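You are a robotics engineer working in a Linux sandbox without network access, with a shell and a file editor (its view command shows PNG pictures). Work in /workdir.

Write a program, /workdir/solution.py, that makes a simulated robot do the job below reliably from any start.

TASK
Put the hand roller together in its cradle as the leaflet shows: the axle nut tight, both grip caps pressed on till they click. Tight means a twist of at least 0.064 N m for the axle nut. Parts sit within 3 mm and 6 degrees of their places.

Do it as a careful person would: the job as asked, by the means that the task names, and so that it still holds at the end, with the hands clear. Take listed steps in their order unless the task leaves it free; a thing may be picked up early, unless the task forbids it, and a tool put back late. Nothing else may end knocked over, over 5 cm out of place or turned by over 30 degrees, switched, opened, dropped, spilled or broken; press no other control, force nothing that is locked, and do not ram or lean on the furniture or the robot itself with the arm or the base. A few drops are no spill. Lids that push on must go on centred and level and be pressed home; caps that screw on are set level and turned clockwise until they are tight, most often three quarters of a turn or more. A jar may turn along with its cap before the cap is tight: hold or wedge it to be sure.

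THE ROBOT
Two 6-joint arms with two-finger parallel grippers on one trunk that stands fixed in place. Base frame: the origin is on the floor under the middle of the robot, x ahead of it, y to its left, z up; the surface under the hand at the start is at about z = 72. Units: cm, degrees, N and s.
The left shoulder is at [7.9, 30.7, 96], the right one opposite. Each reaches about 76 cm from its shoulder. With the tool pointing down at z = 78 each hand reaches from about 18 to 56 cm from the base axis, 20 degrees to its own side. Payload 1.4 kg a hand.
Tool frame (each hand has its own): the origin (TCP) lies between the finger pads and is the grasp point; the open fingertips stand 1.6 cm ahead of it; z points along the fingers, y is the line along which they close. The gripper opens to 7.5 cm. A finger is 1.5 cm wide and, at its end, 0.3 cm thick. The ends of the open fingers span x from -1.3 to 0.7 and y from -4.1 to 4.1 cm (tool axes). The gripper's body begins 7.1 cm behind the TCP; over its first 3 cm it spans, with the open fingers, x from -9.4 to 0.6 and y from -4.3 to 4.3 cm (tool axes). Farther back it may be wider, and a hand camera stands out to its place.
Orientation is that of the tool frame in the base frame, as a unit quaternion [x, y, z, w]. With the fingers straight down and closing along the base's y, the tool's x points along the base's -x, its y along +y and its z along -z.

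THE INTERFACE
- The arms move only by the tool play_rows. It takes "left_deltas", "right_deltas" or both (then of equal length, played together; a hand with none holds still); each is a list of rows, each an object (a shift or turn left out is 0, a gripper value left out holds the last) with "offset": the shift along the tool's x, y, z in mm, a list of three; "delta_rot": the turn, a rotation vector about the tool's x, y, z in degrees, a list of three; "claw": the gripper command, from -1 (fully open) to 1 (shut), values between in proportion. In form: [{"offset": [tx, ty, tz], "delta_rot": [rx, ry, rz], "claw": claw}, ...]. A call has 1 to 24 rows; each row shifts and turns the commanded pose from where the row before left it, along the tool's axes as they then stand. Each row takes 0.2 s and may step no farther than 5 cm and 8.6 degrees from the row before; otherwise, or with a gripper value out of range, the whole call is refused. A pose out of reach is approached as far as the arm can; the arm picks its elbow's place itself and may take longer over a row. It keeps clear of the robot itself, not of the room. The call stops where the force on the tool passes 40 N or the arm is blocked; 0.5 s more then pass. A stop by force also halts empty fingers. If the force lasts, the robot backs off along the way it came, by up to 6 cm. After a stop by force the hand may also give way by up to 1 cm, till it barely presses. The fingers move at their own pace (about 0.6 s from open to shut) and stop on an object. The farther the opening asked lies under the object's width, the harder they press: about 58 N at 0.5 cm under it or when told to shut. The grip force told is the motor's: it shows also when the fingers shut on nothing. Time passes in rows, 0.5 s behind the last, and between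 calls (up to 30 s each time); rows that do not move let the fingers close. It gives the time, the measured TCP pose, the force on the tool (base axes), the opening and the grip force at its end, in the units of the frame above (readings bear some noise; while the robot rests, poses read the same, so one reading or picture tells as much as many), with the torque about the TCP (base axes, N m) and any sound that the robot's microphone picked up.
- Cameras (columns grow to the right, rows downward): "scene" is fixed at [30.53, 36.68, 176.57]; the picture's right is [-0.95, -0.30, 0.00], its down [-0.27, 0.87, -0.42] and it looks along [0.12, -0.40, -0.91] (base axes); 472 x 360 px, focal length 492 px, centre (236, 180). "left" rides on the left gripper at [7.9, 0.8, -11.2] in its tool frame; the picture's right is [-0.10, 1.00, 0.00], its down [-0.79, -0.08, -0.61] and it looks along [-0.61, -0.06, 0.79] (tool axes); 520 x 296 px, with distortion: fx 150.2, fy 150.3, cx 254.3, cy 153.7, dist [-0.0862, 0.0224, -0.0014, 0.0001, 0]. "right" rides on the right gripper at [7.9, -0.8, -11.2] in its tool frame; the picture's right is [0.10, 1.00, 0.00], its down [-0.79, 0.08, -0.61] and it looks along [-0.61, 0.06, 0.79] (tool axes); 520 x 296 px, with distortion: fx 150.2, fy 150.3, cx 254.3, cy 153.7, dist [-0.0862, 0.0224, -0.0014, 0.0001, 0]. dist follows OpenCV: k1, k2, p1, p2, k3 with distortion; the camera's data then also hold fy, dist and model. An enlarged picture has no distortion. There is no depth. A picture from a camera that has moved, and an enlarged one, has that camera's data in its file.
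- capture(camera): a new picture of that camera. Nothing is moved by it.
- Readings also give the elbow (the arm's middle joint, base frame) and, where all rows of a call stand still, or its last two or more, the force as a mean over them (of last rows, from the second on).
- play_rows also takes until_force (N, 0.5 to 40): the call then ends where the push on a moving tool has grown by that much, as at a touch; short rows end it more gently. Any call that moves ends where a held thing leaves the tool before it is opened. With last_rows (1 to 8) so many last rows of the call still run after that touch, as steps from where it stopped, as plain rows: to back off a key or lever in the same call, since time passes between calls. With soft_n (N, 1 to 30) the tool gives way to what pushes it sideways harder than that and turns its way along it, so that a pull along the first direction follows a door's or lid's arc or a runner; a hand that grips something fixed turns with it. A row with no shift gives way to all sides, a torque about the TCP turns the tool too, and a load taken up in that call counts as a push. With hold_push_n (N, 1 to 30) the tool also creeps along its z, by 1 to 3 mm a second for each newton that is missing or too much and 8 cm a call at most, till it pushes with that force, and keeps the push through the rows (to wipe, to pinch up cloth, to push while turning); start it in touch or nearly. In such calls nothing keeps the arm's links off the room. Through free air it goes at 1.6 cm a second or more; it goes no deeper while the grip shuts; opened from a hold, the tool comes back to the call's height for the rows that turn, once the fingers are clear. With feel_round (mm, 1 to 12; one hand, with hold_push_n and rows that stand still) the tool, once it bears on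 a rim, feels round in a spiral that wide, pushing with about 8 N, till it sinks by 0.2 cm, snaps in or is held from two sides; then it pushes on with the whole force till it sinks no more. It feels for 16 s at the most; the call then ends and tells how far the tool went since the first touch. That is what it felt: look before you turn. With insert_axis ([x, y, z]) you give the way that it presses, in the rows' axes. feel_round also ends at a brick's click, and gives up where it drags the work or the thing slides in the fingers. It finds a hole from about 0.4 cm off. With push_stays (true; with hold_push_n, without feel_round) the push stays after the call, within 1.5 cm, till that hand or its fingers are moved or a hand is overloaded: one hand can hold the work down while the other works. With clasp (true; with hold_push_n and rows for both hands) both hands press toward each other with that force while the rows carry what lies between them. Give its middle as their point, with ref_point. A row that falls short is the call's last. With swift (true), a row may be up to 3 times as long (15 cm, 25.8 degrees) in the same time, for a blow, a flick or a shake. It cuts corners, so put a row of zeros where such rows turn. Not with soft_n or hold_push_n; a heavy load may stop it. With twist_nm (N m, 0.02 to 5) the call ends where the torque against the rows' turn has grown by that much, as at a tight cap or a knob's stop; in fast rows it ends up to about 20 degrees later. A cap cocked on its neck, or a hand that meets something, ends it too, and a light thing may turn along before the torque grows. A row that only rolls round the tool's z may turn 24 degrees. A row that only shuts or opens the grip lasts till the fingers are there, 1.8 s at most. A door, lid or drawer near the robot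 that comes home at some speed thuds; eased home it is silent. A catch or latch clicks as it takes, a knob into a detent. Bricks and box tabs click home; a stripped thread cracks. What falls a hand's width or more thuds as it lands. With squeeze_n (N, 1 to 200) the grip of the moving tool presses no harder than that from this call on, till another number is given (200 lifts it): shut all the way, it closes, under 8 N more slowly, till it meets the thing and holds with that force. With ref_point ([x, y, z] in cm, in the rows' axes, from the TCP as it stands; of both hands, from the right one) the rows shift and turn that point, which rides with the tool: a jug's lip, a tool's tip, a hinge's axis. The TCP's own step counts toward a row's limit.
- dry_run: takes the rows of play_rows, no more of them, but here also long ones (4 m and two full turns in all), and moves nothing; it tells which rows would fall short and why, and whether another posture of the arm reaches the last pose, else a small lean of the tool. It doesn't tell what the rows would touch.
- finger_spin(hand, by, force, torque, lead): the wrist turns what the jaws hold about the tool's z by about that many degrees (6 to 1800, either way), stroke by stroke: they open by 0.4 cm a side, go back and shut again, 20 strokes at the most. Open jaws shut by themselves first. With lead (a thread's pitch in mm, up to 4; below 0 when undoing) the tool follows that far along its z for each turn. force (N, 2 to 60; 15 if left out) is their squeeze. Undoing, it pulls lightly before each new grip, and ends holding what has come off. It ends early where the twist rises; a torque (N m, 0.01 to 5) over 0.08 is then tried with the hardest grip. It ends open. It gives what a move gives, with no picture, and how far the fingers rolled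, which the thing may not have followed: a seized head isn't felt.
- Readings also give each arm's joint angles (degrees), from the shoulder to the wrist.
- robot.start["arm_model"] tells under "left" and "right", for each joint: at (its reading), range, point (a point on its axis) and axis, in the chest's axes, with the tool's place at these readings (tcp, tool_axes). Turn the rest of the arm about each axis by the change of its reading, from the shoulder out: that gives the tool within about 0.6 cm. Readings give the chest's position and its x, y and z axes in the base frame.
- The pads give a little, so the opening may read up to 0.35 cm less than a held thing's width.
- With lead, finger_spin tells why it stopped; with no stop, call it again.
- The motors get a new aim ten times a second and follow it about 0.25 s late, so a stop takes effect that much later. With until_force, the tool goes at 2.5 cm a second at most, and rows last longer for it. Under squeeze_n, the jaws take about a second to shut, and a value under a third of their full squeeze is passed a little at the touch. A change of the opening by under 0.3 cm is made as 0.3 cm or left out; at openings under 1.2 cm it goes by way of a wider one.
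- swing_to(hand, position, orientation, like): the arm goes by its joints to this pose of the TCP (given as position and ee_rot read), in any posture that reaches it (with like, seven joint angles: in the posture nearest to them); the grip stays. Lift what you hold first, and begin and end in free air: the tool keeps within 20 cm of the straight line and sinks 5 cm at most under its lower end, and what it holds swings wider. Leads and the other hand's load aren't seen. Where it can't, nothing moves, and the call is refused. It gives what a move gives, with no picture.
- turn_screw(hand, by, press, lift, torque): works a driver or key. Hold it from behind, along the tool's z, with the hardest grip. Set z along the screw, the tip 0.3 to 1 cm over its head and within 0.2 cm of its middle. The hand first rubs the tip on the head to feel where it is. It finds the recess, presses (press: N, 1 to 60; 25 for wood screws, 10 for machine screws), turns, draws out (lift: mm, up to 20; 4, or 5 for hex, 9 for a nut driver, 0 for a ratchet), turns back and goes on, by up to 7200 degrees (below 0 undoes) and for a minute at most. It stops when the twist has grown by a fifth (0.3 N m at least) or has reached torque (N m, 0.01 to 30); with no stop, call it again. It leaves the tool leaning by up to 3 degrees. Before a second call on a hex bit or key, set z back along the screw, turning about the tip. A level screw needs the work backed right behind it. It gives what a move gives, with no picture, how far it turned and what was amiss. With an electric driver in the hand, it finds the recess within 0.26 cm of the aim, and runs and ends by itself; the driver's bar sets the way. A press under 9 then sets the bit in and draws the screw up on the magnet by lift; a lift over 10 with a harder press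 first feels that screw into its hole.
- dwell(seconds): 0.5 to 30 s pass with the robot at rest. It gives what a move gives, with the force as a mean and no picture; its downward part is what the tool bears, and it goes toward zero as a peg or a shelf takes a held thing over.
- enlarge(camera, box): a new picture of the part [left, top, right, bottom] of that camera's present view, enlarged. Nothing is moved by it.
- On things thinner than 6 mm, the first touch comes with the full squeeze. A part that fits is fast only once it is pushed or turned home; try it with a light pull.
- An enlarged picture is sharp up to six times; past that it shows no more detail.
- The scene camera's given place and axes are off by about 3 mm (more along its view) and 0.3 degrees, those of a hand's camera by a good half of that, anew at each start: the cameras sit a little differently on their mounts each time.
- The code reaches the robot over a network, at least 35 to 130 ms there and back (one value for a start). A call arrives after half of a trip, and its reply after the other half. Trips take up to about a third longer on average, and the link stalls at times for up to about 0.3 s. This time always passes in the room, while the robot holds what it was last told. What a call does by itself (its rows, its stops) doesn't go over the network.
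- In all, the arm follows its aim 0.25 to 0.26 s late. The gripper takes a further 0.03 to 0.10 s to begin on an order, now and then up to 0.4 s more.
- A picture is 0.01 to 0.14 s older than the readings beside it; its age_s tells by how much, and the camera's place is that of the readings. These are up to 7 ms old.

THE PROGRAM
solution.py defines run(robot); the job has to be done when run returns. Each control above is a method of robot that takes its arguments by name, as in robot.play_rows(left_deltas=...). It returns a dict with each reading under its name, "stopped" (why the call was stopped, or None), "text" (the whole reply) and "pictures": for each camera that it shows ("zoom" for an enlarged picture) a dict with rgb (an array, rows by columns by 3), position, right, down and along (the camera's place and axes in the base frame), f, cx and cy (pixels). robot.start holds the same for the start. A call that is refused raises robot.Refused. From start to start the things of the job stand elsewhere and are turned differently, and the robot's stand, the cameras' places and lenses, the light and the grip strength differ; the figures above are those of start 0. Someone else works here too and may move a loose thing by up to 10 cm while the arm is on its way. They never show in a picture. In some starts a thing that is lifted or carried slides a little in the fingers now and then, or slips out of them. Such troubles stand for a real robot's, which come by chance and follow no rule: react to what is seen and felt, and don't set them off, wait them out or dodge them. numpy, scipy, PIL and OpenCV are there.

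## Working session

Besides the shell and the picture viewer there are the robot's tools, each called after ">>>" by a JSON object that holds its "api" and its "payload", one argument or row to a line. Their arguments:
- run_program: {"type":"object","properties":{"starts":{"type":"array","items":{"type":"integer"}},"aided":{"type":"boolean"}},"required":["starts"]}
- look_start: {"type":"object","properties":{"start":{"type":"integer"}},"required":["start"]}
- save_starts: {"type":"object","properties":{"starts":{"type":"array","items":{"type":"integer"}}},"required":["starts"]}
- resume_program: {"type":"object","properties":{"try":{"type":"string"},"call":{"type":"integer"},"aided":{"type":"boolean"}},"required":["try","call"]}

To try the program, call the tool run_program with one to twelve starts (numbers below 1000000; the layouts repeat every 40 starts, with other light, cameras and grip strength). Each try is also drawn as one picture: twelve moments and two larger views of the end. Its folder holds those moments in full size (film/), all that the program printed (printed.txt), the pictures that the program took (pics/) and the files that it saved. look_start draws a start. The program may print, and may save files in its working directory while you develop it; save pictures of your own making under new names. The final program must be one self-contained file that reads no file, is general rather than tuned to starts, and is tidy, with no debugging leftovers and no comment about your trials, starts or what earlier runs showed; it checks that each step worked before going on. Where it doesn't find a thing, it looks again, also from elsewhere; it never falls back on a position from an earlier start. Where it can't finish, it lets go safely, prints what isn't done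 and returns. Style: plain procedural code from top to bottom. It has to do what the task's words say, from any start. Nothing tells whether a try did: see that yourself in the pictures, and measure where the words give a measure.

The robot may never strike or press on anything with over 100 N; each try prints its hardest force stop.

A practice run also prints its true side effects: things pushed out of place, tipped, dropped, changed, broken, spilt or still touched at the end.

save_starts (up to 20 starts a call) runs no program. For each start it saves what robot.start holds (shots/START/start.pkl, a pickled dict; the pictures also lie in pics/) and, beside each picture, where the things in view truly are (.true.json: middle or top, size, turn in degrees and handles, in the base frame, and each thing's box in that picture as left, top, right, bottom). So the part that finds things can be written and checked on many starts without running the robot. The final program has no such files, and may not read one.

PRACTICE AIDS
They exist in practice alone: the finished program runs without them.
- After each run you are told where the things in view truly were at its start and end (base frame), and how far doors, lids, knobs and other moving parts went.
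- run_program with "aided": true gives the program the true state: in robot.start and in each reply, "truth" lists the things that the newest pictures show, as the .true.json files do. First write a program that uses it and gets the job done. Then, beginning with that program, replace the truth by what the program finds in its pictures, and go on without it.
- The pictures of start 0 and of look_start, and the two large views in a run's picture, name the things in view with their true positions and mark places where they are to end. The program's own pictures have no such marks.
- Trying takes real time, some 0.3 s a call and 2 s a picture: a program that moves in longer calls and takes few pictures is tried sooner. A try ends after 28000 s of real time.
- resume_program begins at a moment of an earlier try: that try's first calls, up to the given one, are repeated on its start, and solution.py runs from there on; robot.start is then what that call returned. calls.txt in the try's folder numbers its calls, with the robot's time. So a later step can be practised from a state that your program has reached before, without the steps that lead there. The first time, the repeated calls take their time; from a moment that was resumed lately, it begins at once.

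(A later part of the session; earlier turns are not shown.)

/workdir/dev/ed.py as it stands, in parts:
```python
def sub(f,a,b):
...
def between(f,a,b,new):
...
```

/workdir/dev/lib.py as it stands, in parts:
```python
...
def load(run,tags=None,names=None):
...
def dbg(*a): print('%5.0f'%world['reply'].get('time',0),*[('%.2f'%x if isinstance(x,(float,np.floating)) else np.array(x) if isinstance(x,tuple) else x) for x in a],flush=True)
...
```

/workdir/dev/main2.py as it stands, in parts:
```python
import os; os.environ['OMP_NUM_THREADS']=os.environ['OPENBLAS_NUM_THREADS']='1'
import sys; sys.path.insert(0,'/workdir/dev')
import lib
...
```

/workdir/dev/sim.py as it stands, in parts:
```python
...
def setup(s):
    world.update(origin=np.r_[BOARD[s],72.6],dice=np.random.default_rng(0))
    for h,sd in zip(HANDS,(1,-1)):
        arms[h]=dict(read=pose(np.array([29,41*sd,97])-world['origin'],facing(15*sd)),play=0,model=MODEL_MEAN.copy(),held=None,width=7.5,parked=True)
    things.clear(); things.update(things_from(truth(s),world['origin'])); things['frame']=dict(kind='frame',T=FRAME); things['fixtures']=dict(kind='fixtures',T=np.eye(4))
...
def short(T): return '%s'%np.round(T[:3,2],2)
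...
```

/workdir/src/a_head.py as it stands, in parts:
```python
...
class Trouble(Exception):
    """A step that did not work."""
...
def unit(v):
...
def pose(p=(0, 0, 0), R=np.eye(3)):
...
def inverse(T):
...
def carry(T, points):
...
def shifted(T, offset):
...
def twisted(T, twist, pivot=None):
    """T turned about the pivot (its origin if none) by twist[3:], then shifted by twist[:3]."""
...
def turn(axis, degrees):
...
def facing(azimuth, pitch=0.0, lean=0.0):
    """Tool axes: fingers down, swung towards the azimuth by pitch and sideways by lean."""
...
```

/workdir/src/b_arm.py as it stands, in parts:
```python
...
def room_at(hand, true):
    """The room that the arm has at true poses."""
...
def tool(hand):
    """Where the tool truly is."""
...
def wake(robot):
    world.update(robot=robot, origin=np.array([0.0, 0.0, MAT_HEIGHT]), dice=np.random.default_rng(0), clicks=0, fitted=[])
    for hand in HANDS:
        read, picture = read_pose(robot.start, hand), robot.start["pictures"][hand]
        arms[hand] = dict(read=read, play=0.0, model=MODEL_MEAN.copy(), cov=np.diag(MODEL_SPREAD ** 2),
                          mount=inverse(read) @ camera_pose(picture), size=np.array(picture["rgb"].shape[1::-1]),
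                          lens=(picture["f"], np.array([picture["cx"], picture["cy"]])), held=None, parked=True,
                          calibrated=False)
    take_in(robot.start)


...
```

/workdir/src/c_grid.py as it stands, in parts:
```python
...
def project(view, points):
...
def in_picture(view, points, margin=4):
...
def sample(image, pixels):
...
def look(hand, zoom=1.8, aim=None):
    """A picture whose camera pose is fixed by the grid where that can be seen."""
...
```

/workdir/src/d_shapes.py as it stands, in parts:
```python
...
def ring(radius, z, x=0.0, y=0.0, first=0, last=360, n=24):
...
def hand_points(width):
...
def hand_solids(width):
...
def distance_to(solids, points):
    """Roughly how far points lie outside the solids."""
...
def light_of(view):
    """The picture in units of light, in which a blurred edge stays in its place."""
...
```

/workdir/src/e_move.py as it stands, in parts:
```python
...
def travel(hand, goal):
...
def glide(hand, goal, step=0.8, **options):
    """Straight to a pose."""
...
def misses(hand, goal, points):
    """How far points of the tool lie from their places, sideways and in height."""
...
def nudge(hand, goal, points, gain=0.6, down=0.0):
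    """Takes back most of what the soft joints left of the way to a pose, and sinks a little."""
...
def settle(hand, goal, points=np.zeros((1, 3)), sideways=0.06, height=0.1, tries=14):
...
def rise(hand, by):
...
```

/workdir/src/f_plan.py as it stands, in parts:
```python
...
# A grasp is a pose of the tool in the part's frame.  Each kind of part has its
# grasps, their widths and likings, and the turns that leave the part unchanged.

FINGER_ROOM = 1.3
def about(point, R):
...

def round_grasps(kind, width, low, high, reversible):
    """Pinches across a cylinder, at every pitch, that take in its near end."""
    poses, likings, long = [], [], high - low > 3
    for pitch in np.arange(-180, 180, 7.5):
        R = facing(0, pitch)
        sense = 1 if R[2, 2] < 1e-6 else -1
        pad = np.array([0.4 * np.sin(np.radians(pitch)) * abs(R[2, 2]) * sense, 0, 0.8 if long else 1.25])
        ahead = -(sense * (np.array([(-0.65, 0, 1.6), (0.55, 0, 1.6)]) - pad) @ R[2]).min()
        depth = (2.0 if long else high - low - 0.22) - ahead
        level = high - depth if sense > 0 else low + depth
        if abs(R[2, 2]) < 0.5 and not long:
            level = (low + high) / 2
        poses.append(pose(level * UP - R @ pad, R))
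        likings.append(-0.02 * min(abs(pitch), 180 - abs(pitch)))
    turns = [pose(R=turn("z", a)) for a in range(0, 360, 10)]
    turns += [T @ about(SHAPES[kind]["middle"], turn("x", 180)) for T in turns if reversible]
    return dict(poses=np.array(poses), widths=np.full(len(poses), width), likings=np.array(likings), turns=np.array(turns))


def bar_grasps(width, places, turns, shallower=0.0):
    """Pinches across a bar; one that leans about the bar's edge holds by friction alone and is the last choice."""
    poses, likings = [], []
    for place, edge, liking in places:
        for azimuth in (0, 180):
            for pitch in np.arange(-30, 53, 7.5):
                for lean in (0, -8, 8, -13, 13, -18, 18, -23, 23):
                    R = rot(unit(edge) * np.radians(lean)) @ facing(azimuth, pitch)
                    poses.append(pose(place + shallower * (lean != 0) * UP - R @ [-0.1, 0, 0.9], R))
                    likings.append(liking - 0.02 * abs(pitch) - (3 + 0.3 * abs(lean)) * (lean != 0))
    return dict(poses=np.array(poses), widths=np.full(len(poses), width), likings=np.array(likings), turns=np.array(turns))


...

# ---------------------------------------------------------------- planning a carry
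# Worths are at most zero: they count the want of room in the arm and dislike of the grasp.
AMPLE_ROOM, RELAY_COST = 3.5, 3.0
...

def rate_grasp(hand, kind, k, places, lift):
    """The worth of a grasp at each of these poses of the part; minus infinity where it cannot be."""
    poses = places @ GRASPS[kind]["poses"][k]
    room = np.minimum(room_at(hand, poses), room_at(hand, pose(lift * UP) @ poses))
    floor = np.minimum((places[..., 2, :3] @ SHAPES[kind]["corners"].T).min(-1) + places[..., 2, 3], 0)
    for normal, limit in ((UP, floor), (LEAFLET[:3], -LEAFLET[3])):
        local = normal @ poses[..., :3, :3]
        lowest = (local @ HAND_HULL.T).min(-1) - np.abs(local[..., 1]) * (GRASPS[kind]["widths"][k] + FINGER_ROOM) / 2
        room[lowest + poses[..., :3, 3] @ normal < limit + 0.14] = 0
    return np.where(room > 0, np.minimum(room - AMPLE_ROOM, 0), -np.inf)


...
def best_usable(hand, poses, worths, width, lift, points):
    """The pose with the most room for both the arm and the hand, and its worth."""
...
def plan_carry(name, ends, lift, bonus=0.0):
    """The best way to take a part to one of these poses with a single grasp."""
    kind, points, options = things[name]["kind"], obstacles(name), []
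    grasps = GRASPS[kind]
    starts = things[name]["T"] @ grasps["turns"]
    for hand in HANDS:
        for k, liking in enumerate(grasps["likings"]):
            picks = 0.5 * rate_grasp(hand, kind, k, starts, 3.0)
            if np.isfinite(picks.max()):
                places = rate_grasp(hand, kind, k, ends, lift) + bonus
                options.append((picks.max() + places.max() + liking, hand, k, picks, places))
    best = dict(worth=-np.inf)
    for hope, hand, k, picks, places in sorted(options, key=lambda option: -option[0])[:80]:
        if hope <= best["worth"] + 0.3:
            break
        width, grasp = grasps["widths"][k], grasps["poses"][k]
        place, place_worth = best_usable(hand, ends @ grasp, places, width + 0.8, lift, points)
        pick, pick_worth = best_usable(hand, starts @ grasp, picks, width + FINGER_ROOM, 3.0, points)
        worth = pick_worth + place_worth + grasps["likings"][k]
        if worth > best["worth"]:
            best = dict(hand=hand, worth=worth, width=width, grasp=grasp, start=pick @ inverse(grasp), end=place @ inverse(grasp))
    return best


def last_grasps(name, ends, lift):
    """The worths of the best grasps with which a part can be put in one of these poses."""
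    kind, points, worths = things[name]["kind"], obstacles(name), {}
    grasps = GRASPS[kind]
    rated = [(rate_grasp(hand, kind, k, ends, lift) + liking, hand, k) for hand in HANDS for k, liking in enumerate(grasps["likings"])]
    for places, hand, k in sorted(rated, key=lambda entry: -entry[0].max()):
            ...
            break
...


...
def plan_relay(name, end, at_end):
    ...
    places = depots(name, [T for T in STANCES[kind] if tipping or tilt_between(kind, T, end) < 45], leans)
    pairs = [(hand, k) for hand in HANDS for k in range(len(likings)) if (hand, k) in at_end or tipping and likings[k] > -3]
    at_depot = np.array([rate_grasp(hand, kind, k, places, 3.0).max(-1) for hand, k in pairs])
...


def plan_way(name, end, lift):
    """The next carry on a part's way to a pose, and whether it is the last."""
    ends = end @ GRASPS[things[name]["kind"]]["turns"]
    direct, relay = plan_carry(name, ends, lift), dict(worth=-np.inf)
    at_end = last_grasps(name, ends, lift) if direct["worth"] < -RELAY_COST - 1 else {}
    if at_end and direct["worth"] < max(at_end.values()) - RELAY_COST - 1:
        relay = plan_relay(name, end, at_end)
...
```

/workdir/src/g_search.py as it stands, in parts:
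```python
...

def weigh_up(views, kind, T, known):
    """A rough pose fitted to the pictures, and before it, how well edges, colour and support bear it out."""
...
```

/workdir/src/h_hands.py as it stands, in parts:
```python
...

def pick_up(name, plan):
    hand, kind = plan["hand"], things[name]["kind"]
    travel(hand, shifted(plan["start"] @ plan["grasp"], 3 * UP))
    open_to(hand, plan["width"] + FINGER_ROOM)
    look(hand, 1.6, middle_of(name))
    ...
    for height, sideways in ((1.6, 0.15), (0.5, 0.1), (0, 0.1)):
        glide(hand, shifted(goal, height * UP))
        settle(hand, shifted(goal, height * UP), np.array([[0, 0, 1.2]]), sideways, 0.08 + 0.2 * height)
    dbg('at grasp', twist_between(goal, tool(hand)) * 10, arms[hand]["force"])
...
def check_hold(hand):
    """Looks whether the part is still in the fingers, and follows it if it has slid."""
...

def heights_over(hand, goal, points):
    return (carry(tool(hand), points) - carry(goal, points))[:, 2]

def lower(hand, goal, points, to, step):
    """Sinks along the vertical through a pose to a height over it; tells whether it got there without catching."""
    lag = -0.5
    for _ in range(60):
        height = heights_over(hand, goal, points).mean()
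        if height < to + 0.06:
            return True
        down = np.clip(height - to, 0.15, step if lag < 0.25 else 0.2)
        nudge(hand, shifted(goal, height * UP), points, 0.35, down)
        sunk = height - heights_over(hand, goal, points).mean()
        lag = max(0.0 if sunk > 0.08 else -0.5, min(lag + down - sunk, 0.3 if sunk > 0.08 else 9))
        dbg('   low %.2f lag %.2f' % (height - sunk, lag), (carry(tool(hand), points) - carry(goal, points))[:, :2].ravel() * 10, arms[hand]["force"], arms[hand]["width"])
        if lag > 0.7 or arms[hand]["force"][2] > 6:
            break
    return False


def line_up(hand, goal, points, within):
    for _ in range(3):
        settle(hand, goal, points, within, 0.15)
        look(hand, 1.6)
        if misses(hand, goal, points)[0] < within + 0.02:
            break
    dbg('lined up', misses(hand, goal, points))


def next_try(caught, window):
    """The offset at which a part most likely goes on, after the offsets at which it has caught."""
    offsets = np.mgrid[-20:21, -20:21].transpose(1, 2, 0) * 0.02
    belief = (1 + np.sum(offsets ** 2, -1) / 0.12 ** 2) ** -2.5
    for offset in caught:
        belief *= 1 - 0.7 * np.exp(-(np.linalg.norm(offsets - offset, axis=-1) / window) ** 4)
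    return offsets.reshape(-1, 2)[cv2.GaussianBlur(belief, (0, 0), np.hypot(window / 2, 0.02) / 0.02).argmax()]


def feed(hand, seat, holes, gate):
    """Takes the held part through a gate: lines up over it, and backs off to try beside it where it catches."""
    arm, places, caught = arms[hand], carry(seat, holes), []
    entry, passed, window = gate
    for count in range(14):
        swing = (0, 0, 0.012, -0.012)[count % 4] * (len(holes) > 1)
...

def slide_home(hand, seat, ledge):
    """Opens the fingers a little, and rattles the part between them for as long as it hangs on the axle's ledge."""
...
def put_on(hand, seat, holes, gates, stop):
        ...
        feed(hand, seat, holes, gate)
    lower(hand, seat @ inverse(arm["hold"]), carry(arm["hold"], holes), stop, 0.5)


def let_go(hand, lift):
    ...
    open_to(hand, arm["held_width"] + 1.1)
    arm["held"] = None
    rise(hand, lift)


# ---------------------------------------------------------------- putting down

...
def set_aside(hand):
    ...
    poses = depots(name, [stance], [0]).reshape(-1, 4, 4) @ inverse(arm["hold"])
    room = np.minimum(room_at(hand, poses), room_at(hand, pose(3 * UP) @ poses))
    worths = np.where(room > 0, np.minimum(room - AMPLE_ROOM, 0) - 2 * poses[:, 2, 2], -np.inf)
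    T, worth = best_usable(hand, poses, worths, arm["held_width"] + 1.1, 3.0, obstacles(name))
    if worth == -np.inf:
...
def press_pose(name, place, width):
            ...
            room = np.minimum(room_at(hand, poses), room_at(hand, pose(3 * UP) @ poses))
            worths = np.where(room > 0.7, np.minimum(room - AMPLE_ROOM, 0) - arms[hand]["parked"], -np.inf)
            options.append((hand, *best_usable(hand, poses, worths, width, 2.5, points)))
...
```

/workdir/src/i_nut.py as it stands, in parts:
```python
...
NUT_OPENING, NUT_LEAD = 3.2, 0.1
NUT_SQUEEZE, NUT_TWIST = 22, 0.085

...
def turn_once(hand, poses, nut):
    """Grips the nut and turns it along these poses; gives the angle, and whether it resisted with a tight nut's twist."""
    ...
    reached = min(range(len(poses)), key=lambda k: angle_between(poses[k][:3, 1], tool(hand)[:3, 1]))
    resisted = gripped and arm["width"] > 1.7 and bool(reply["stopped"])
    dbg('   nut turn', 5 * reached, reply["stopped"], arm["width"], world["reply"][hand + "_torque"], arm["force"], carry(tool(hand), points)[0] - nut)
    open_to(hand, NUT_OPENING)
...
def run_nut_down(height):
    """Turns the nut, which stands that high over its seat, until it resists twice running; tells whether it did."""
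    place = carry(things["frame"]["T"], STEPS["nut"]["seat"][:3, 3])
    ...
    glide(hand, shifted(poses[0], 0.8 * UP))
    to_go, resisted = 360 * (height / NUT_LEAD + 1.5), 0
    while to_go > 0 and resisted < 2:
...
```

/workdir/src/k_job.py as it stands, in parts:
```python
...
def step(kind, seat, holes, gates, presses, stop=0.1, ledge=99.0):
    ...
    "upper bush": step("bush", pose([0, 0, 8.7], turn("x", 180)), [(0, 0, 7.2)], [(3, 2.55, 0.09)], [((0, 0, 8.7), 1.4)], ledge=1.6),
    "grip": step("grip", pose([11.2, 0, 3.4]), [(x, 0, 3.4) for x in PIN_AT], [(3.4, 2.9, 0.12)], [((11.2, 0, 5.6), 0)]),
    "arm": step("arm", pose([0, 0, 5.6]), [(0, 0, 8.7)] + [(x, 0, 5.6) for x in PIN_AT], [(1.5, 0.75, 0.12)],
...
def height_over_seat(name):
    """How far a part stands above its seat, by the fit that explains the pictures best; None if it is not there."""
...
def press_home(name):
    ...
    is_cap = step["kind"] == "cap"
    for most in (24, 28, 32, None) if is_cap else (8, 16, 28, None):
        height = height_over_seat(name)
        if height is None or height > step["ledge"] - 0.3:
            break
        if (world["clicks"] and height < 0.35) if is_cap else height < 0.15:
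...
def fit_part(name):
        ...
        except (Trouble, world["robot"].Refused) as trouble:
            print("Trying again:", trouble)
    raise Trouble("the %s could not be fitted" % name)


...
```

```bash
cd /workdir; cat > /tmp/e4.py <<'EOF'
import sys; sys.path.insert(0,'/workdir/dev')
from ed import *
# ---- grasps
between('src/f_plan.py','def bar_grasps','# ---------------------------------------------------------------- planning a carry','''def bar_grasps(width, places, edge, leans):
    """Pinches across a bar; one that leans about the bar's edge holds by friction alone and is a late choice."""
    return [(pose(place - R @ [-0.1, 0, 0.9], R), width, liking - 0.02 * abs(pitch) - (3 + 0.3 * abs(lean)) * (lean != 0))
            for place, liking in places for azimuth in (0, 180) for pitch in np.arange(-30, 53, 7.5) for lean in leans
            for R in [rot(unit(edge) * np.radians(lean)) @ facing(azimuth, pitch)]]


def face_grasps():
    """Pinches on the faces of the side arm's slope, from beside it."""
    found, normal = [], np.cross(unit(SLOPE), [0, 1, 0])
    for angle in np.radians(np.arange(0, 360, 10)):
        z = np.cos(angle) * unit(SLOPE) + [0, np.sin(angle), 0]
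        for y in (normal, -normal) if abs(z[1]) > 0.45 else ():
            R = np.c_[np.cross(y, z), y, z]
            poses = [pose([3.95, 0, 1.7] + along * unit(SLOPE) - R @ [-0.05, 0, 1.25], R) for along in (-0.6, -0.3, 0, 0.3, 0.6)]
            gaps = [distance_to(hand_solids(PLATE + FINGER_ROOM), carry(inverse(T), SHAPES["arm"]["skin"])).min() for T in poses]
            found += [(poses[np.argmax(gaps)], PLATE, -FACE_COST)] if max(gaps) > 0.3 else []
    return found


def grasp_set(grasps, turns, rolls=(0,)):
    poses, widths, likings = map(np.array, zip(*grasps))
    return dict(poses=poses, widths=widths, likings=likings, turns=np.array(turns), rolls=rolls)


SLOPE, FACE_COST = (2.1, 0, -CRANK), 5.0
GRASPS = dict(
    bush=round_grasps("bush", 3.0, 0, 0.7, False), core=round_grasps("core", 2.5, 0, 7, True),
    sleeve=round_grasps("sleeve", 3.8, 0, 7, True), nut=round_grasps("nut", 2.2, 0, 1, True),
    cap=round_grasps("cap", 1.4, 0, 1, False),
    grip=grasp_set(bar_grasps(2.6, [((x, 0, 1.35), -0.3 * abs(x)) for x in (0, -1.5, 1.5, -3, 3)], (1, 0, 0), [0]),
                   [about(SHAPES["grip"]["middle"], R) for R in [np.eye(3)] + [turn(axis, 180) for axis in "xyz"]],
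                   (0, -5, 5, -8, 8, -11, 11, -14, 14, -17, 17)),
    arm=grasp_set(bar_grasps(1.8, [((4.2, 0, 1.3), 0), ((3.8, 0, 1.95), -0.3), ((3.3, 0, 2.7), -1)], SLOPE, (0, -8, 8, -13, 13, -18, 18, -23, 23))
                  + face_grasps(), [np.eye(4)]))


''')
between('src/f_plan.py','def round_grasps','def bar_grasps','''def round_grasps(kind, width, low, high, reversible):
    """Pinches across a cylinder, at every pitch, that take in its near end."""
    grasps, long = [], high - low > 3
    for pitch in np.arange(-180, 180, 7.5):
        R = facing(0, pitch)
        sense = 1 if R[2, 2] < 1e-6 else -1
        pad = np.array([0.4 * np.sin(np.radians(pitch)) * abs(R[2, 2]) * sense, 0, 0.8 if long else 1.25])
        ahead = -(sense * (np.array([(-0.65, 0, 1.6), (0.55, 0, 1.6)]) - pad) @ R[2]).min()
        depth = (2.0 if long else high - low - 0.22) - ahead
        level = high - depth if sense > 0 else low + depth
        if abs(R[2, 2]) < 0.5 and not long:
            level = (low + high) / 2
        grasps.append((pose(level * UP - R @ pad, R), width, -0.02 * min(abs(pitch), 180 - abs(pitch))))
    turns = [pose(R=turn("z", a)) for a in range(0, 360, 10)]
    return grasp_set(grasps, turns + [T @ about(SHAPES[kind]["middle"], turn("x", 180)) for T in turns if reversible])


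''')
sub('src/f_plan.py','''# grasps, their widths and likings, and the turns that leave the part unchanged.''','''# grasps, their widths and likings, the turns that leave the part unchanged, and
# the rolls at which it can be started on its seat where the arm's reach is short.''')
sub('src/f_plan.py','''def rate_grasp(hand''','''def worth_of(room):
    return np.where(room > 0, np.minimum(room - AMPLE_ROOM, 0) + 5 * np.minimum(room - 1.2, 0), -np.inf)


def rate_grasp(hand''')
sub('src/f_plan.py','return np.where(room > 0, np.minimum(room - AMPLE_ROOM, 0), -np.inf)','return worth_of(room) - world["failures"].count((hand, kind, k))')
sub('src/f_plan.py','best = dict(hand=hand, worth=worth, width=width, grasp=grasp, start','best = dict(hand=hand, worth=worth, width=width, grasp=grasp, key=(hand, kind, k),\n                        start')
sub('src/f_plan.py','def last_grasps(name, ends, lift):','def last_grasps(name, ends, lift, bonus):')
sub('src/f_plan.py','(rate_grasp(hand, kind, k, ends, lift) + liking, hand, k) for hand in HANDS for','(rate_grasp(hand, kind, k, ends, lift) + bonus + liking, hand, k)\n             for hand in HANDS for')
sub('src/f_plan.py','tipping and likings[k] > -3]','tipping and (likings[k] > -3 or likings[k] == -FACE_COST)]')
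between('src/f_plan.py','    ends = end @ GRASPS[things[name]["kind"]]["turns"]','    if at_end and','''    grasps = GRASPS[things[name]["kind"]]
    ends = np.concatenate([end @ pose(R=turn("x", roll)) @ grasps["turns"] for roll in grasps["rolls"]])
    bonus = np.repeat([-0.6 * abs(roll) - (roll != 0) for roll in grasps["rolls"]], len(grasps["turns"]))
    direct, relay = plan_carry(name, ends, lift, bonus), dict(worth=-np.inf)
    at_end = last_grasps(name, ends, lift, bonus) if direct["worth"] < -RELAY_COST - 1 else {}
''')
sub('src/b_arm.py','clicks=0, fitted=[])','clicks=0, fitted=[],\n                 failures=[], grasp=None)')
sub('dev/sim.py','dice=np.random.default_rng(0))','dice=np.random.default_rng(0),failures=[],fitted=[],reply={})')
# ---- approach along the fingers
sub('src/h_hands.py','''def pick_up(name, plan):
    hand, kind = plan["hand"], things[name]["kind"]
    travel(hand, shifted(plan["start"] @ plan["grasp"], 3 * UP))
''','''def way_out(T):
    """The direction in which open fingers leave a part: straight up, unless one of them is under it."""
    return -T[:3, 2] if abs(T[2, 1]) > 0.4 else UP


def pick_up(name, plan):
    hand, kind, way = plan["hand"], things[name]["kind"], way_out(plan["start"] @ plan["grasp"])
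    world["grasp"] = plan["key"]
    travel(hand, shifted(plan["start"] @ plan["grasp"], 3 * way))
''')
sub('src/h_hands.py','''        glide(hand, shifted(goal, height * UP))
        settle(hand, shifted(goal, height * UP), np''','''        glide(hand, shifted(goal, height * way))
        settle(hand, shifted(goal, height * way), np''')
sub('src/h_hands.py','''    arm["held"] = None
    rise(hand, lift)
''','''    arm["held"] = None
    if way_out(tool(hand)) is not UP:
        glide(hand, shifted(tool(hand), 2.5 * way_out(tool(hand))))
    rise(hand, lift)
''')
# ---- feeding
between('src/h_hands.py','def lower(hand','def slide_home','''def lower(hand, goal, points, to, step):
    """Sinks along the vertical through a pose to a height over it, unless it catches; gives the offsets on the way."""
    lag, track = -0.5, [(carry(tool(hand), points) - carry(goal, points)).mean(0)]
    while len(track) < 60 and track[-1][2] > to + 0.06:
        height = track[-1][2]
        down = np.clip(height - to, 0.15, step if lag < 0.25 else 0.2)
        nudge(hand, shifted(goal, height * UP), points, 0.35, down)
        track.append((carry(tool(hand), points) - carry(goal, points)).mean(0))
        sunk = height - track[-1][2]
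        lag = max(0.0 if sunk > 0.08 else -0.5, min(lag + down - sunk, 0.3 if sunk > 0.08 else 9))
        dbg('   low %.2f lag %.2f' % (height - sunk, lag), (carry(tool(hand), points) - carry(goal, points))[:, :2].ravel() * 10, arms[hand]["force"], arms[hand]["width"])
        if lag > 0.7 or arms[hand]["force"][2] > 6:
            break
    return np.array(track)


def line_up(hand, goal, points, within):
    """Brings points of the tool over their places, checking by the grid; tells whether they came near."""
    for _ in range(3):
        settle(hand, goal, points, within, 0.15)
        look(hand, 1.6)
        if misses(hand, goal, points)[0] < within + 0.02:
            break
    dbg('lined up', misses(hand, goal, points))
    return misses(hand, goal, points)[0] < within + 0.15


def next_try(caught, window, sight):
    """The offset at which a part most likely goes on, after those at which it has caught; sight is least sure in depth."""
    offsets = np.mgrid[-20:21, -20:21].transpose(1, 2, 0) * 0.02
    belief = (1 + (np.sum(offsets ** 2, -1) - 0.6 * (offsets @ sight) ** 2) / 0.12 ** 2) ** -2.5
    for offset in caught:
        belief *= 1 - 0.75 * np.exp(-(np.linalg.norm(offsets - offset, axis=-1) / window) ** 4)
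    return offsets.reshape(-1, 2)[cv2.GaussianBlur(belief, (0, 0), np.hypot(window / 2, 0.02) / 0.02).argmax()]


def feed(hand, seat, holes, gate):
    """Takes the held part through a gate: lines up over it, and backs off to try beside it where it catches."""
    arm, places, caught, drifts, astray = arms[hand], carry(seat, holes), [], [np.zeros(2)], 0
    entry, passed, window = gate
    while len(caught) < 14 and astray < 3:
        swing = (0, 0, 0.012, -0.012)[len(caught) % 4] * (len(holes) > 1)
        aim = next_try(caught, window, unit((places.mean(0) - (tool(hand) @ arm["mount"])[:3, 3])[:2])) - np.mean(drifts, 0)
        goal = twisted(seat, np.r_[aim, 0, 0, 0, swing], places.mean(0)) @ inverse(arm["hold"])
        points = carry(arm["hold"], holes)
        track = lower(hand, goal, points, entry + 0.5, 0.6)
        if track[-1, 2] < entry + 0.56:
            astray += not line_up(hand, shifted(goal, (entry + 0.3) * UP), points, max(window / 2, 0.05))
            track = lower(hand, goal, points, passed, 0.2)
        check_hold(hand)
        if (carry(tool(hand) @ arm["hold"], holes) - places)[:, 2].max() < passed + 0.2:
            return
        drifts.append(track[np.argmax(track[:, 2] < max(entry + 0.03, track[-1, 2] + 0.1)), :2].clip(-0.15, 0.15))
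        caught.append(aim + drifts[-1])
        dbg('caught at', caught[-1], aim, track[-1], (carry(tool(hand) @ arm["hold"], holes) - places).ravel())
        glide(hand, shifted(tool(hand), 1.1 * UP))
    raise Trouble("the %s does not go on" % arm["held"])


''')
between('src/h_hands.py','def heights_over','def lower(','')
sub('src/h_hands.py','''    lower(hand, seat @ inverse(arm["hold"]), carry(arm["hold"], holes), stop, 0.5)
''','''    rolled = abs(seat[2, 2]) < np.cos(np.radians(4))
    lower(hand, seat @ inverse(arm["hold"]), carry(arm["hold"], holes), gates[-1][1] - 0.4 if rolled else stop, 0.5)
''')
between('src/h_hands.py','    room = np.minimum(room_at(hand, poses), room_at(hand, pose(3 * UP) @ poses))\n    worths = np.where(room > 0, np.minimum(room - AMPLE_ROOM, 0) - 2','    T, worth = best_usable(hand, poses, worths, arm','''    lowest = (poses[:, 2, :3] @ hand_points(arm["held_width"] + 1.1).T).min(1) + poses[:, 2, 3]
    poses[:, 2, 3] += np.maximum(0.2 - lowest, 0)
    worths = worth_of(np.minimum(room_at(hand, poses), room_at(hand, pose(3 * UP) @ poses))) + 3 * np.minimum(lowest, 0)
''')
sub('src/h_hands.py','worths = np.where(room > 0.7, np.minimum(room - AMPLE_ROOM, 0) - arms[hand]["parked"], -np.inf)','worths = worth_of(room - 0.7) - arms[hand]["parked"]')
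# ---- job
sub('src/k_job.py','[((11.2, 0, 5.6), 0)]),','[((11.2, 0, 5.6), 0)], ledge=2.6),')
sub('src/k_job.py','''    for most in (24, 28, 32, None) if is_cap else (8, 16, 28, None):
        height = height_over_seat(name)
        if height is None or height > step["ledge"] - 0.3:
''','''    for count, most in enumerate((24, 28, 32, None) if is_cap else (10, 18, 28, None)):
        height = height_over_seat(name)
        if height is None or count and height > step["ledge"] - 0.3:
''')
sub('src/k_job.py','''            print("Trying again:", trouble)
''','''            print("Trying again:", trouble)
            world["failures"].append(world.pop("grasp", None))
''')
sub('src/b_arm.py','failures=[], grasp=None)','failures=[])')
sub('src/b_arm.py','clicks=0, fitted=[],\n                 failures=[])','clicks=0,\n                 fitted=[], failures=[])')
# ---- nut
sub('src/i_nut.py','NUT_SQUEEZE, NUT_TWIST = 22, 0.085','NUT_SQUEEZE, NUT_TWIST = 25, 0.075')
sub('src/i_nut.py','''    resisted = gripped and arm["width"] > 1.7 and bool(reply["stopped"])
''','''    resisted = gripped and "torque" in (reply["stopped"] or "")
''')
between('src/i_nut.py','    to_go, resisted = 360',None,'''    to_go, resisted = height / NUT_LEAD, [False]
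    while to_go > -1.2 and sum(resisted[-3:]) < 2:
        steps = len(poses) if to_go > 0.5 and not resisted[-1] else 9
        angle, firm = turn_once(hand, poses[:steps], place + 0.5 * UP)
        to_go -= max(angle, 30) / 360
        resisted.append(firm and to_go < 1.5)
    rise(hand, 2.5)
    return sum(resisted[-3:]) == 2
''')
sub('src/i_nut.py','''"""Turns the nut, which stands that high over its seat, until it resists twice running; tells whether it did."""''','''"""Turns the nut down from that height over its seat, at last in short strokes; tells whether it resisted twice."""''')
# ---- caps: which end is up
sub('src/g_search.py','''def weigh_up(''','''def wrong_end_up(views, T):
    """Whether the upper end of a standing cap belies its pose: the open end shows a dark hole."""
    top = carry(T, [0, 0, 1.1 * (T[2, 2] > 0)])
    shades = [[np.median(sample(light_of(view), project(view, top + ring(radius, 0))[None])) for radius in (0.08, 0.5)] for view in views]
    return np.median([inner / (outer + 1e-4) for inner, outer in shades]) < 0.5 if T[2, 2] > 0.8 else T[2, 2] < -0.8 and min(
        inner / (outer + 1e-4) for inner, outer in shades) > 0.6


def weigh_up(''')
EOF
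python3 /tmp/e4.py; cat > dev/t11.py <<'EOF'
from lib import *
for run in sys.argv[1:]:
  for n in ('near cap','far cap'):
    V=load(run,['closely'],[n])[:2]
    if not V: continue
    T=V[0]['fit']; out=[]
    for views in (V,[v for v in load(run,['survey']) if in_picture(v,T[:3,3])]):
        top=carry(T,[0,0,1.05])
        out.append(np.array([np.divide(*[np.median(sample(light_of(view), project(view, top + ring(radius, 0))[None])) for radius in (0.08, 0.5)]) for view in views]))
    print(run,n,*out)
print(len(face_grasps()))
EOF
cd dev; python3 t11.py 034_start{14,1,0,7,10}; python3 sim.py 3 9 8 6 10 11 | cut -c1-200
```

```text
034_start14 near cap [0.   0.01] [0.04 0.01 0.01]
034_start1 near cap [0.92 1.8 ] [1.05 1.18 1.2  2.6 ]
034_start1 far cap [0.99 2.45] [0.88 0.78 0.91 2.06 1.49 1.15 1.55 0.87]
034_start0 near cap [1.21 0.95] [0.82 0.86 0.76 1.17 0.94]
034_start0 far cap [0.86 0.96] [ nan 0.78 0.99 0.73]
034_start7 near cap [0.75 1.35] [0.79 0.82 0.93 0.87]
034_start7 far cap [0.64 0.88] [1.13 1.56 1.25]
034_start10 near cap [0.73 1.15] [0.95 0.99 0.89]
034_start10 far cap [1.33 2.04] [0.83 0.99 1.5 ]
24
start 3 (57.5, 3)
  grip [ 52.6 -32.4] 0.9s right -14.1 [ 0.5  -0.5  -0.71] [ 0.17  0.71 -0.69] g [ 0.71  0.   -0.71] y [0. 1. 0.] 
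  arm [42.34  0.52] 1.8s left -18.0 [ 0. -0. -1.] [ 0.  0. -1.] g [-0.  0. -1.] y [-0. -1.  0.] RELAY [-10.01  22.44   0.  ] tilt 0.0 yaw -105.0
  arm [47.49 25.44] 1.1s right -15.0 [ 0.54  0.52 -0.66] [ 0.38  0.64 -0.66] g [-0.64  0.38 -0.66] y [-0.32 -0.92 -0.22] 
start 9 (57.5, -2)
  grip [ 58.7 -35.7] 1.4s right -13.6 [ 0.61 -0.35 -0.71] [ 0.17  0.71 -0.69] g [-0.71  0.   -0.71] y [-0. -1.  0.] 
  arm [55.83  4.04] 1.0s right -11.2 [ 0.51  0.52 -0.68] [ 0.3   0.67 -0.68] g [-0.67  0.3  -0.68] y [-0.26 -0.95 -0.17] 
  nut [ 50.2 -37. ] 3.6s right -4.7 [ 0.  0. -1.] [ 0.  0. -1.] g [-0.  0.  1.] y [0. 1. 0.] RELAY [-12. -15.   1.] tilt 180.0 yaw -160.0
  nut [ 45.5 -17. ] 0.5s left -1.7 [ 0.45 -0.54 -0.71] [ 0.66 -0.24 -0.71] g [-0.71  0.    0.71] y [0. 1. 0.] 
start 8 (57.5, -7)
  grip [ 45.1 -21.9] 2.1s right -12.6 [-0.22  0.13 -0.97] [ 0.23  0.26 -0.94] g [ 0.26 -0.   -0.97] y [-0. -1.  0.] 
  arm [42.6  -8.53] 1.8s right -13.9 [ 0.13  0.03 -0.99] [ 0.03 -0.13 -0.99] g [ 0.13  0.   -0.99] y [0. 1. 0.] RELAY [-13.99 -12.56   0.  ] tilt 0.0 yaw -75.0
  arm [ 43.51 -19.56] 1.2s right -10.4 [ 0.12  0.72 -0.68] [ 0.3   0.67 -0.68] g [-0.67  0.3  -0.68] y [-0.26 -0.95 -0.17] 
start 6 (57.5, -2)
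  grip [ 40.3 -16.5] 1.5s right -13.0 [ 0.08 -0.49 -0.87] [ 0.21  0.5  -0.84] g [-0.5   0.   -0.87] y [0. 1. 0.] 
  arm [53.64 -6.34] 1.7s left -15.4 [ 0.35 -0.35 -0.87] [ 0.13  0.48 -0.87] g [-0.5   0.   -0.87] y [-0. -1.  0.] RELAY [-10.01  22.44   0.  ] tilt 0.0 yaw -105.0
  arm [47.49 20.44] 1.2s right -11.8 [ 0.54  0.52 -0.66] [ 0.38  0.64 -0.66] g [-0.64  0.38 -0.66] y [-0.32 -0.92 -0.22] 
start 10 (42.5, -2)
  arm [38.14  1.22] 3.9s left -4.3 [ 0. -0. -1.] [ 0.  0. -1.] g [-0.  0. -1.] y [-0. -1.  0.] RELAY [ 3.44 16.99  0.  ] tilt 0.0 yaw -165.0
  arm [45.94 14.99] 0.6s right -0.6 [ 0.48  0.13 -0.87] [ 0.    0.5  -0.87] g [-0.5   0.   -0.87] y [-0. -1.  0.] 
start 11 (52.5, 8)
  grip [ 41.4 -20.2] 2.0s left -7.2 [ 0.7  -0.1  -0.71] [ 0.06 -0.71 -0.7 ] g [ 0.71  0.   -0.71] y [0. 1. 0.] 
  arm [30.57 -4.87] 1.9s right -16.2 [-0.41  0.29 -0.87] [ 0.28 -0.54 -0.79] g [ 0.28 -0.87 -0.41] y [-0.83  0.   -0.56] RELAY [-11.7  -19.15   0.45] tilt 30.0 yaw 0.0
  arm [ 40.8 -12. ] 1.0s left -4.0 [ 0.71  0.   -0.71] [ 0.   -0.71 -0.71] g [ 0.71  0.   -0.71] y [0. 1. 0.] 
  nut [ 54.4 -21.3] 4.1s right -4.3 [ 0. -0. -1.] [ 0.  0. -1.] g [-0.  0.  1.] y [0. 1. 0.] RELAY [-12. -25.   1.] tilt 180.0 yaw -160.0
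  nut [ 40.5 -17. ] 1.1s left -1.3 [ 0.32 -0.38 -0.87] [ 0.49 -0.09 -0.87] g [ 0.5   0.   -0.87] y [0. 1. 0.] /workdir/dev/t11.py:9: RuntimeWarning: invalid value encountered in divide
  out.append(np.array([np.divide(*[np.median(sample(light_of(view), project(view, top + ring(radius, 0))[None])) for radius in (0.08, 0.5)]) for view in views]))
```

```bash
cd /workdir; ls; wc -l src/*.py; cat dev/main2.py; cat dev/lib.py
```

```text
dev
pics
runs
shots
solution.py
src
start0
   90 src/a_head.py
  192 src/b_arm.py
  209 src/c_grid.py
  267 src/d_shapes.py
  156 src/e_move.py
  198 src/f_plan.py
  155 src/g_look.py
  193 src/g_search.py
  279 src/h_hands.py
   68 src/i_nut.py
  176 src/k_job.py
 1983 total
import os; os.environ['OMP_NUM_THREADS']=os.environ['OPENBLAS_NUM_THREADS']='1'
import sys; sys.path.insert(0,'/workdir/dev')
import lib
from lib import *
import traceback,resource
CFG=dict(resume=None,after=None)
whole=lib.run
def run(robot):
    t=time.time()
    try:
        if CFG['resume']:
            restore(robot,*CFG['resume'])
            if CFG['after']: CFG['after']()
            else:
                for n in STEPS:
                    if n not in world['fitted']: fit_part(n)
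                withdraw()
        else: whole(Counted(robot))
    except Exception: traceback.print_exc(file=sys.stdout,limit=-4)
    print('REAL %.0f CPU %.0f MEM %d'%(time.time()-t,time.process_time(),resource.getrusage(0).ru_maxrss//1000))
    save(); print(' \n'*1200)
import glob, os, pickle, sys, time
for _f in sorted(glob.glob('/workdir/src/[a-y]_*.py')):
    exec(compile(open(_f).read(), _f, 'exec'), globals())
cv2.setNumThreads(1)
np.set_printoptions(precision=2,suppress=True,linewidth=170)
from sheet import sheet
LOG=[]
KEEP=('rgb','T','f','centre','hand','tool','width','fixed')
def keep(v,**tags):
    if '/runs/' in os.getcwd():
        e={k:v[k] for k in KEEP if k in v}|tags; e['jpg']=cv2.imencode('.jpg',e.pop('rgb'),[1,97,cv2.IMWRITE_JPEG_SAMPLING_FACTOR,cv2.IMWRITE_JPEG_SAMPLING_FACTOR_444])[1]
        with open('log.pkl','ab') as f: pickle.dump(e,f)
    return v
def save():
    with open('log.pkl','ab') as f: pickle.dump(dict(tag='end',looks=LOOKS,origin=world['origin']),f)
def revive(v):
    return make_view(dict(rgb=v['rgb'],f=v['f'],cx=v['centre'][0]+.5,cy=v['centre'][1]+.5),v['T'])|v
def load(run,tags=None,names=None):
    f=open(f'/workdir/runs/{run}/log.pkl','rb'); L=[]
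    while f.peek(1):
        e=pickle.load(f); L+=e if isinstance(e,list) else [e]
    L=[v for v in L if (not tags or v['tag'] in tags) and (not names or v.get('name') in names)]
    for v in L:
        if 'jpg' in v: v['rgb']=cv2.imdecode(v.pop('jpg'),1)
    return [revive(v) if 'rgb' in v else v for v in L]
def dbg_checkpoint(name): checkpoint(name)
def rectify(v,o,a,b,ra,rb,res):
    """picture on the plane o + s a + t b; s to the right, t upward"""
    s=np.arange(ra[0],ra[1],res);t=np.arange(rb[1],rb[0],-res)
    P=np.array(o,float)+s[None,:,None]*np.array(a,float)+t[:,None,None]*np.array(b,float)
    im=cv2.remap(v['rgb'],project(v,P).astype(np.float32),None,cv2.INTER_CUBIC)
    for k in np.arange(np.ceil(ra[0]*2),ra[1]*2)/2:
        x=int(round((k-ra[0])/res)); cv2.line(im,(x,im.shape[0]-8),(x,im.shape[0]),(255,255,0),1)
        if k%1==0: cv2.putText(im,'%g'%k,(x-5,im.shape[0]-11),0,0.38,(255,255,0))
    for k in np.arange(np.ceil(rb[0]*2),rb[1]*2)/2:
        y=int(round((rb[1]-k)/res)); cv2.line(im,(0,y),(8,y),(255,255,0),1)
        if k%1==0: cv2.putText(im,'%g'%k,(10,y+4),0,0.38,(255,255,0))
    return im
def dbg(*a): print('%5.0f'%world['reply'].get('time',0),*[('%.2f'%x if isinstance(x,(float,np.floating)) else np.array(x) if isinstance(x,tuple) else x) for x in a],flush=True)
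def dbg_keep(v,tag,name=None,T=None):
    keep(v,tag=tag,name=name,fit=T,things={k:dict(t) for k,t in things.items()},time=world['reply'].get('time',0),held=arms[v['hand']]['held'])
def goto(hand,T):
    c=read_of(hand,T); assert room_left(hand,c)>0,(T,joints_for(hand,c))
    r=play(hand,sweep(hand,arms[hand]['read'],c)+[c])
    if r['stopped']: print('STOP',r['stopped'])
TRUTH={}
def dbg_reply(reply):
    world["reply"] = {**world.get("reply", {}), **reply}
    odd=[l for l in (reply.get('text') or '').split('\n') if l.strip() and not l.startswith(('time:','left_','right_','chest'))]
    odd=[l for l in odd if 'picture' not in l and 'zoom' not in l and 'joints allow' not in l and 'of its own' not in l and 'stops so far' not in l]
    if odd: dbg('NOTE',getattr(world.get('robot'),'n',0),' | '.join(odd)[:300])
    for t in reply.get('truth') or []:
        k=(t['name'],tuple(t['centre']),t['yaw']//5,t.get('tilt',0)//3)
        if k not in TRUTH and t['name'] not in('project board',) and 'leaflet' not in t['name']:
            TRUTH[k]=1; dbg('      T',t['name'],np.array(t['centre'])-world['origin'],t['yaw'],t.get('tilt',0))
LOOKS=[]
def dbg_look(view,fit): LOOKS.append(np.r_[world['reply'].get('time',0),twist_between(view["T"], fit[0], view["tool"][:3, 3])*[10,10,10,57,57,57]])
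def dbg_unfixed(view):
    if not view['fixed']: dbg('UNFIXED'); dbg_keep(view,'unfixed')
def boot(robot):
    wake(robot); find_mat()
def draw(v,things,s=2,others=(),hand=False,crop=None):
    im=cv2.resize(v['rgb'],None,fx=s,fy=s,interpolation=cv2.INTER_CUBIC); im=(255*(im/255.)**0.75).astype(np.uint8)
    P=[]
    for kind,T in things:
        sh=SHAPES[kind] if isinstance(kind,str) else kind
        pts,_=shown_edges(v,sh,T,others); P.append(carry(T,pts))
    if hand: P.append(carry(v['tool'],hand_points(v['width'])))
    for u in (project(v,np.concatenate(P))+0.5)*s-0.5:
        if abs(u).max()<5000: cv2.circle(im,tuple(int(round(x)) for x in u),0 if s<2 else 1,(255,0,255),-1)
    if crop:
        c=((project(v,np.concatenate(P)).mean(0) if len(np.concatenate(P)) else np.array([260,148]))*s).astype(int); w,h=crop
        x=np.clip(c[0]-w//2,0,im.shape[1]-w);y=np.clip(c[1]-h//2,0,im.shape[0]-h); im=im[y:y+h,x:x+w]
    return im
def show(T): return '%s tilt %.1f yaw %.1f'%(T[:3,3],angle_between(T[:3,2],UP),heading(T[:3,0]))
class Counted:
    def __init__(s,robot,n=0): s._r=robot; s.n=n
    def __getattr__(s,k):
        f=getattr(s._r,k)
        if k in('start','Refused'): return f
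        def g(*a,**kw):
            r=f(*a,**kw); s.n+=1; return r
        return g
def checkpoint(tag):
    n=world['robot'].n
    pickle.dump(({k:v for k,v in world.items() if k not in('robot','reply','views')},arms,things),open('state_%d.pkl'%n,'wb')); dbg('CHECKPOINT',tag,n)
def restore(robot,run,n):
    w,a,t=pickle.load(open('/workdir/runs/%s/state_%d.pkl'%(run,n),'rb'))
    world.update(w); arms.update(a); things.update(t); world['robot']=Counted(robot,n); world['reply']={}
    take_in(robot.start)
def dbg_frame(hand):
    n=arms[hand]['held']; things[n]['T']=tool(hand)@arms[hand]['hold']; C=corners_of(n)
    v=close_up(hand,np.r_[C,C-2*UP]); F=things['frame']['T']
    G,s,_=fit_shape([v],SHAPES['frame'],F,spread_of((0.15,.15,.05),0.01),others_than('frame','fixtures'),0.25); dbg_keep(v,'gate','frame',G)
    return 'frame seen %s %.2f'%((G-F)[:3,3]*10,s)
```

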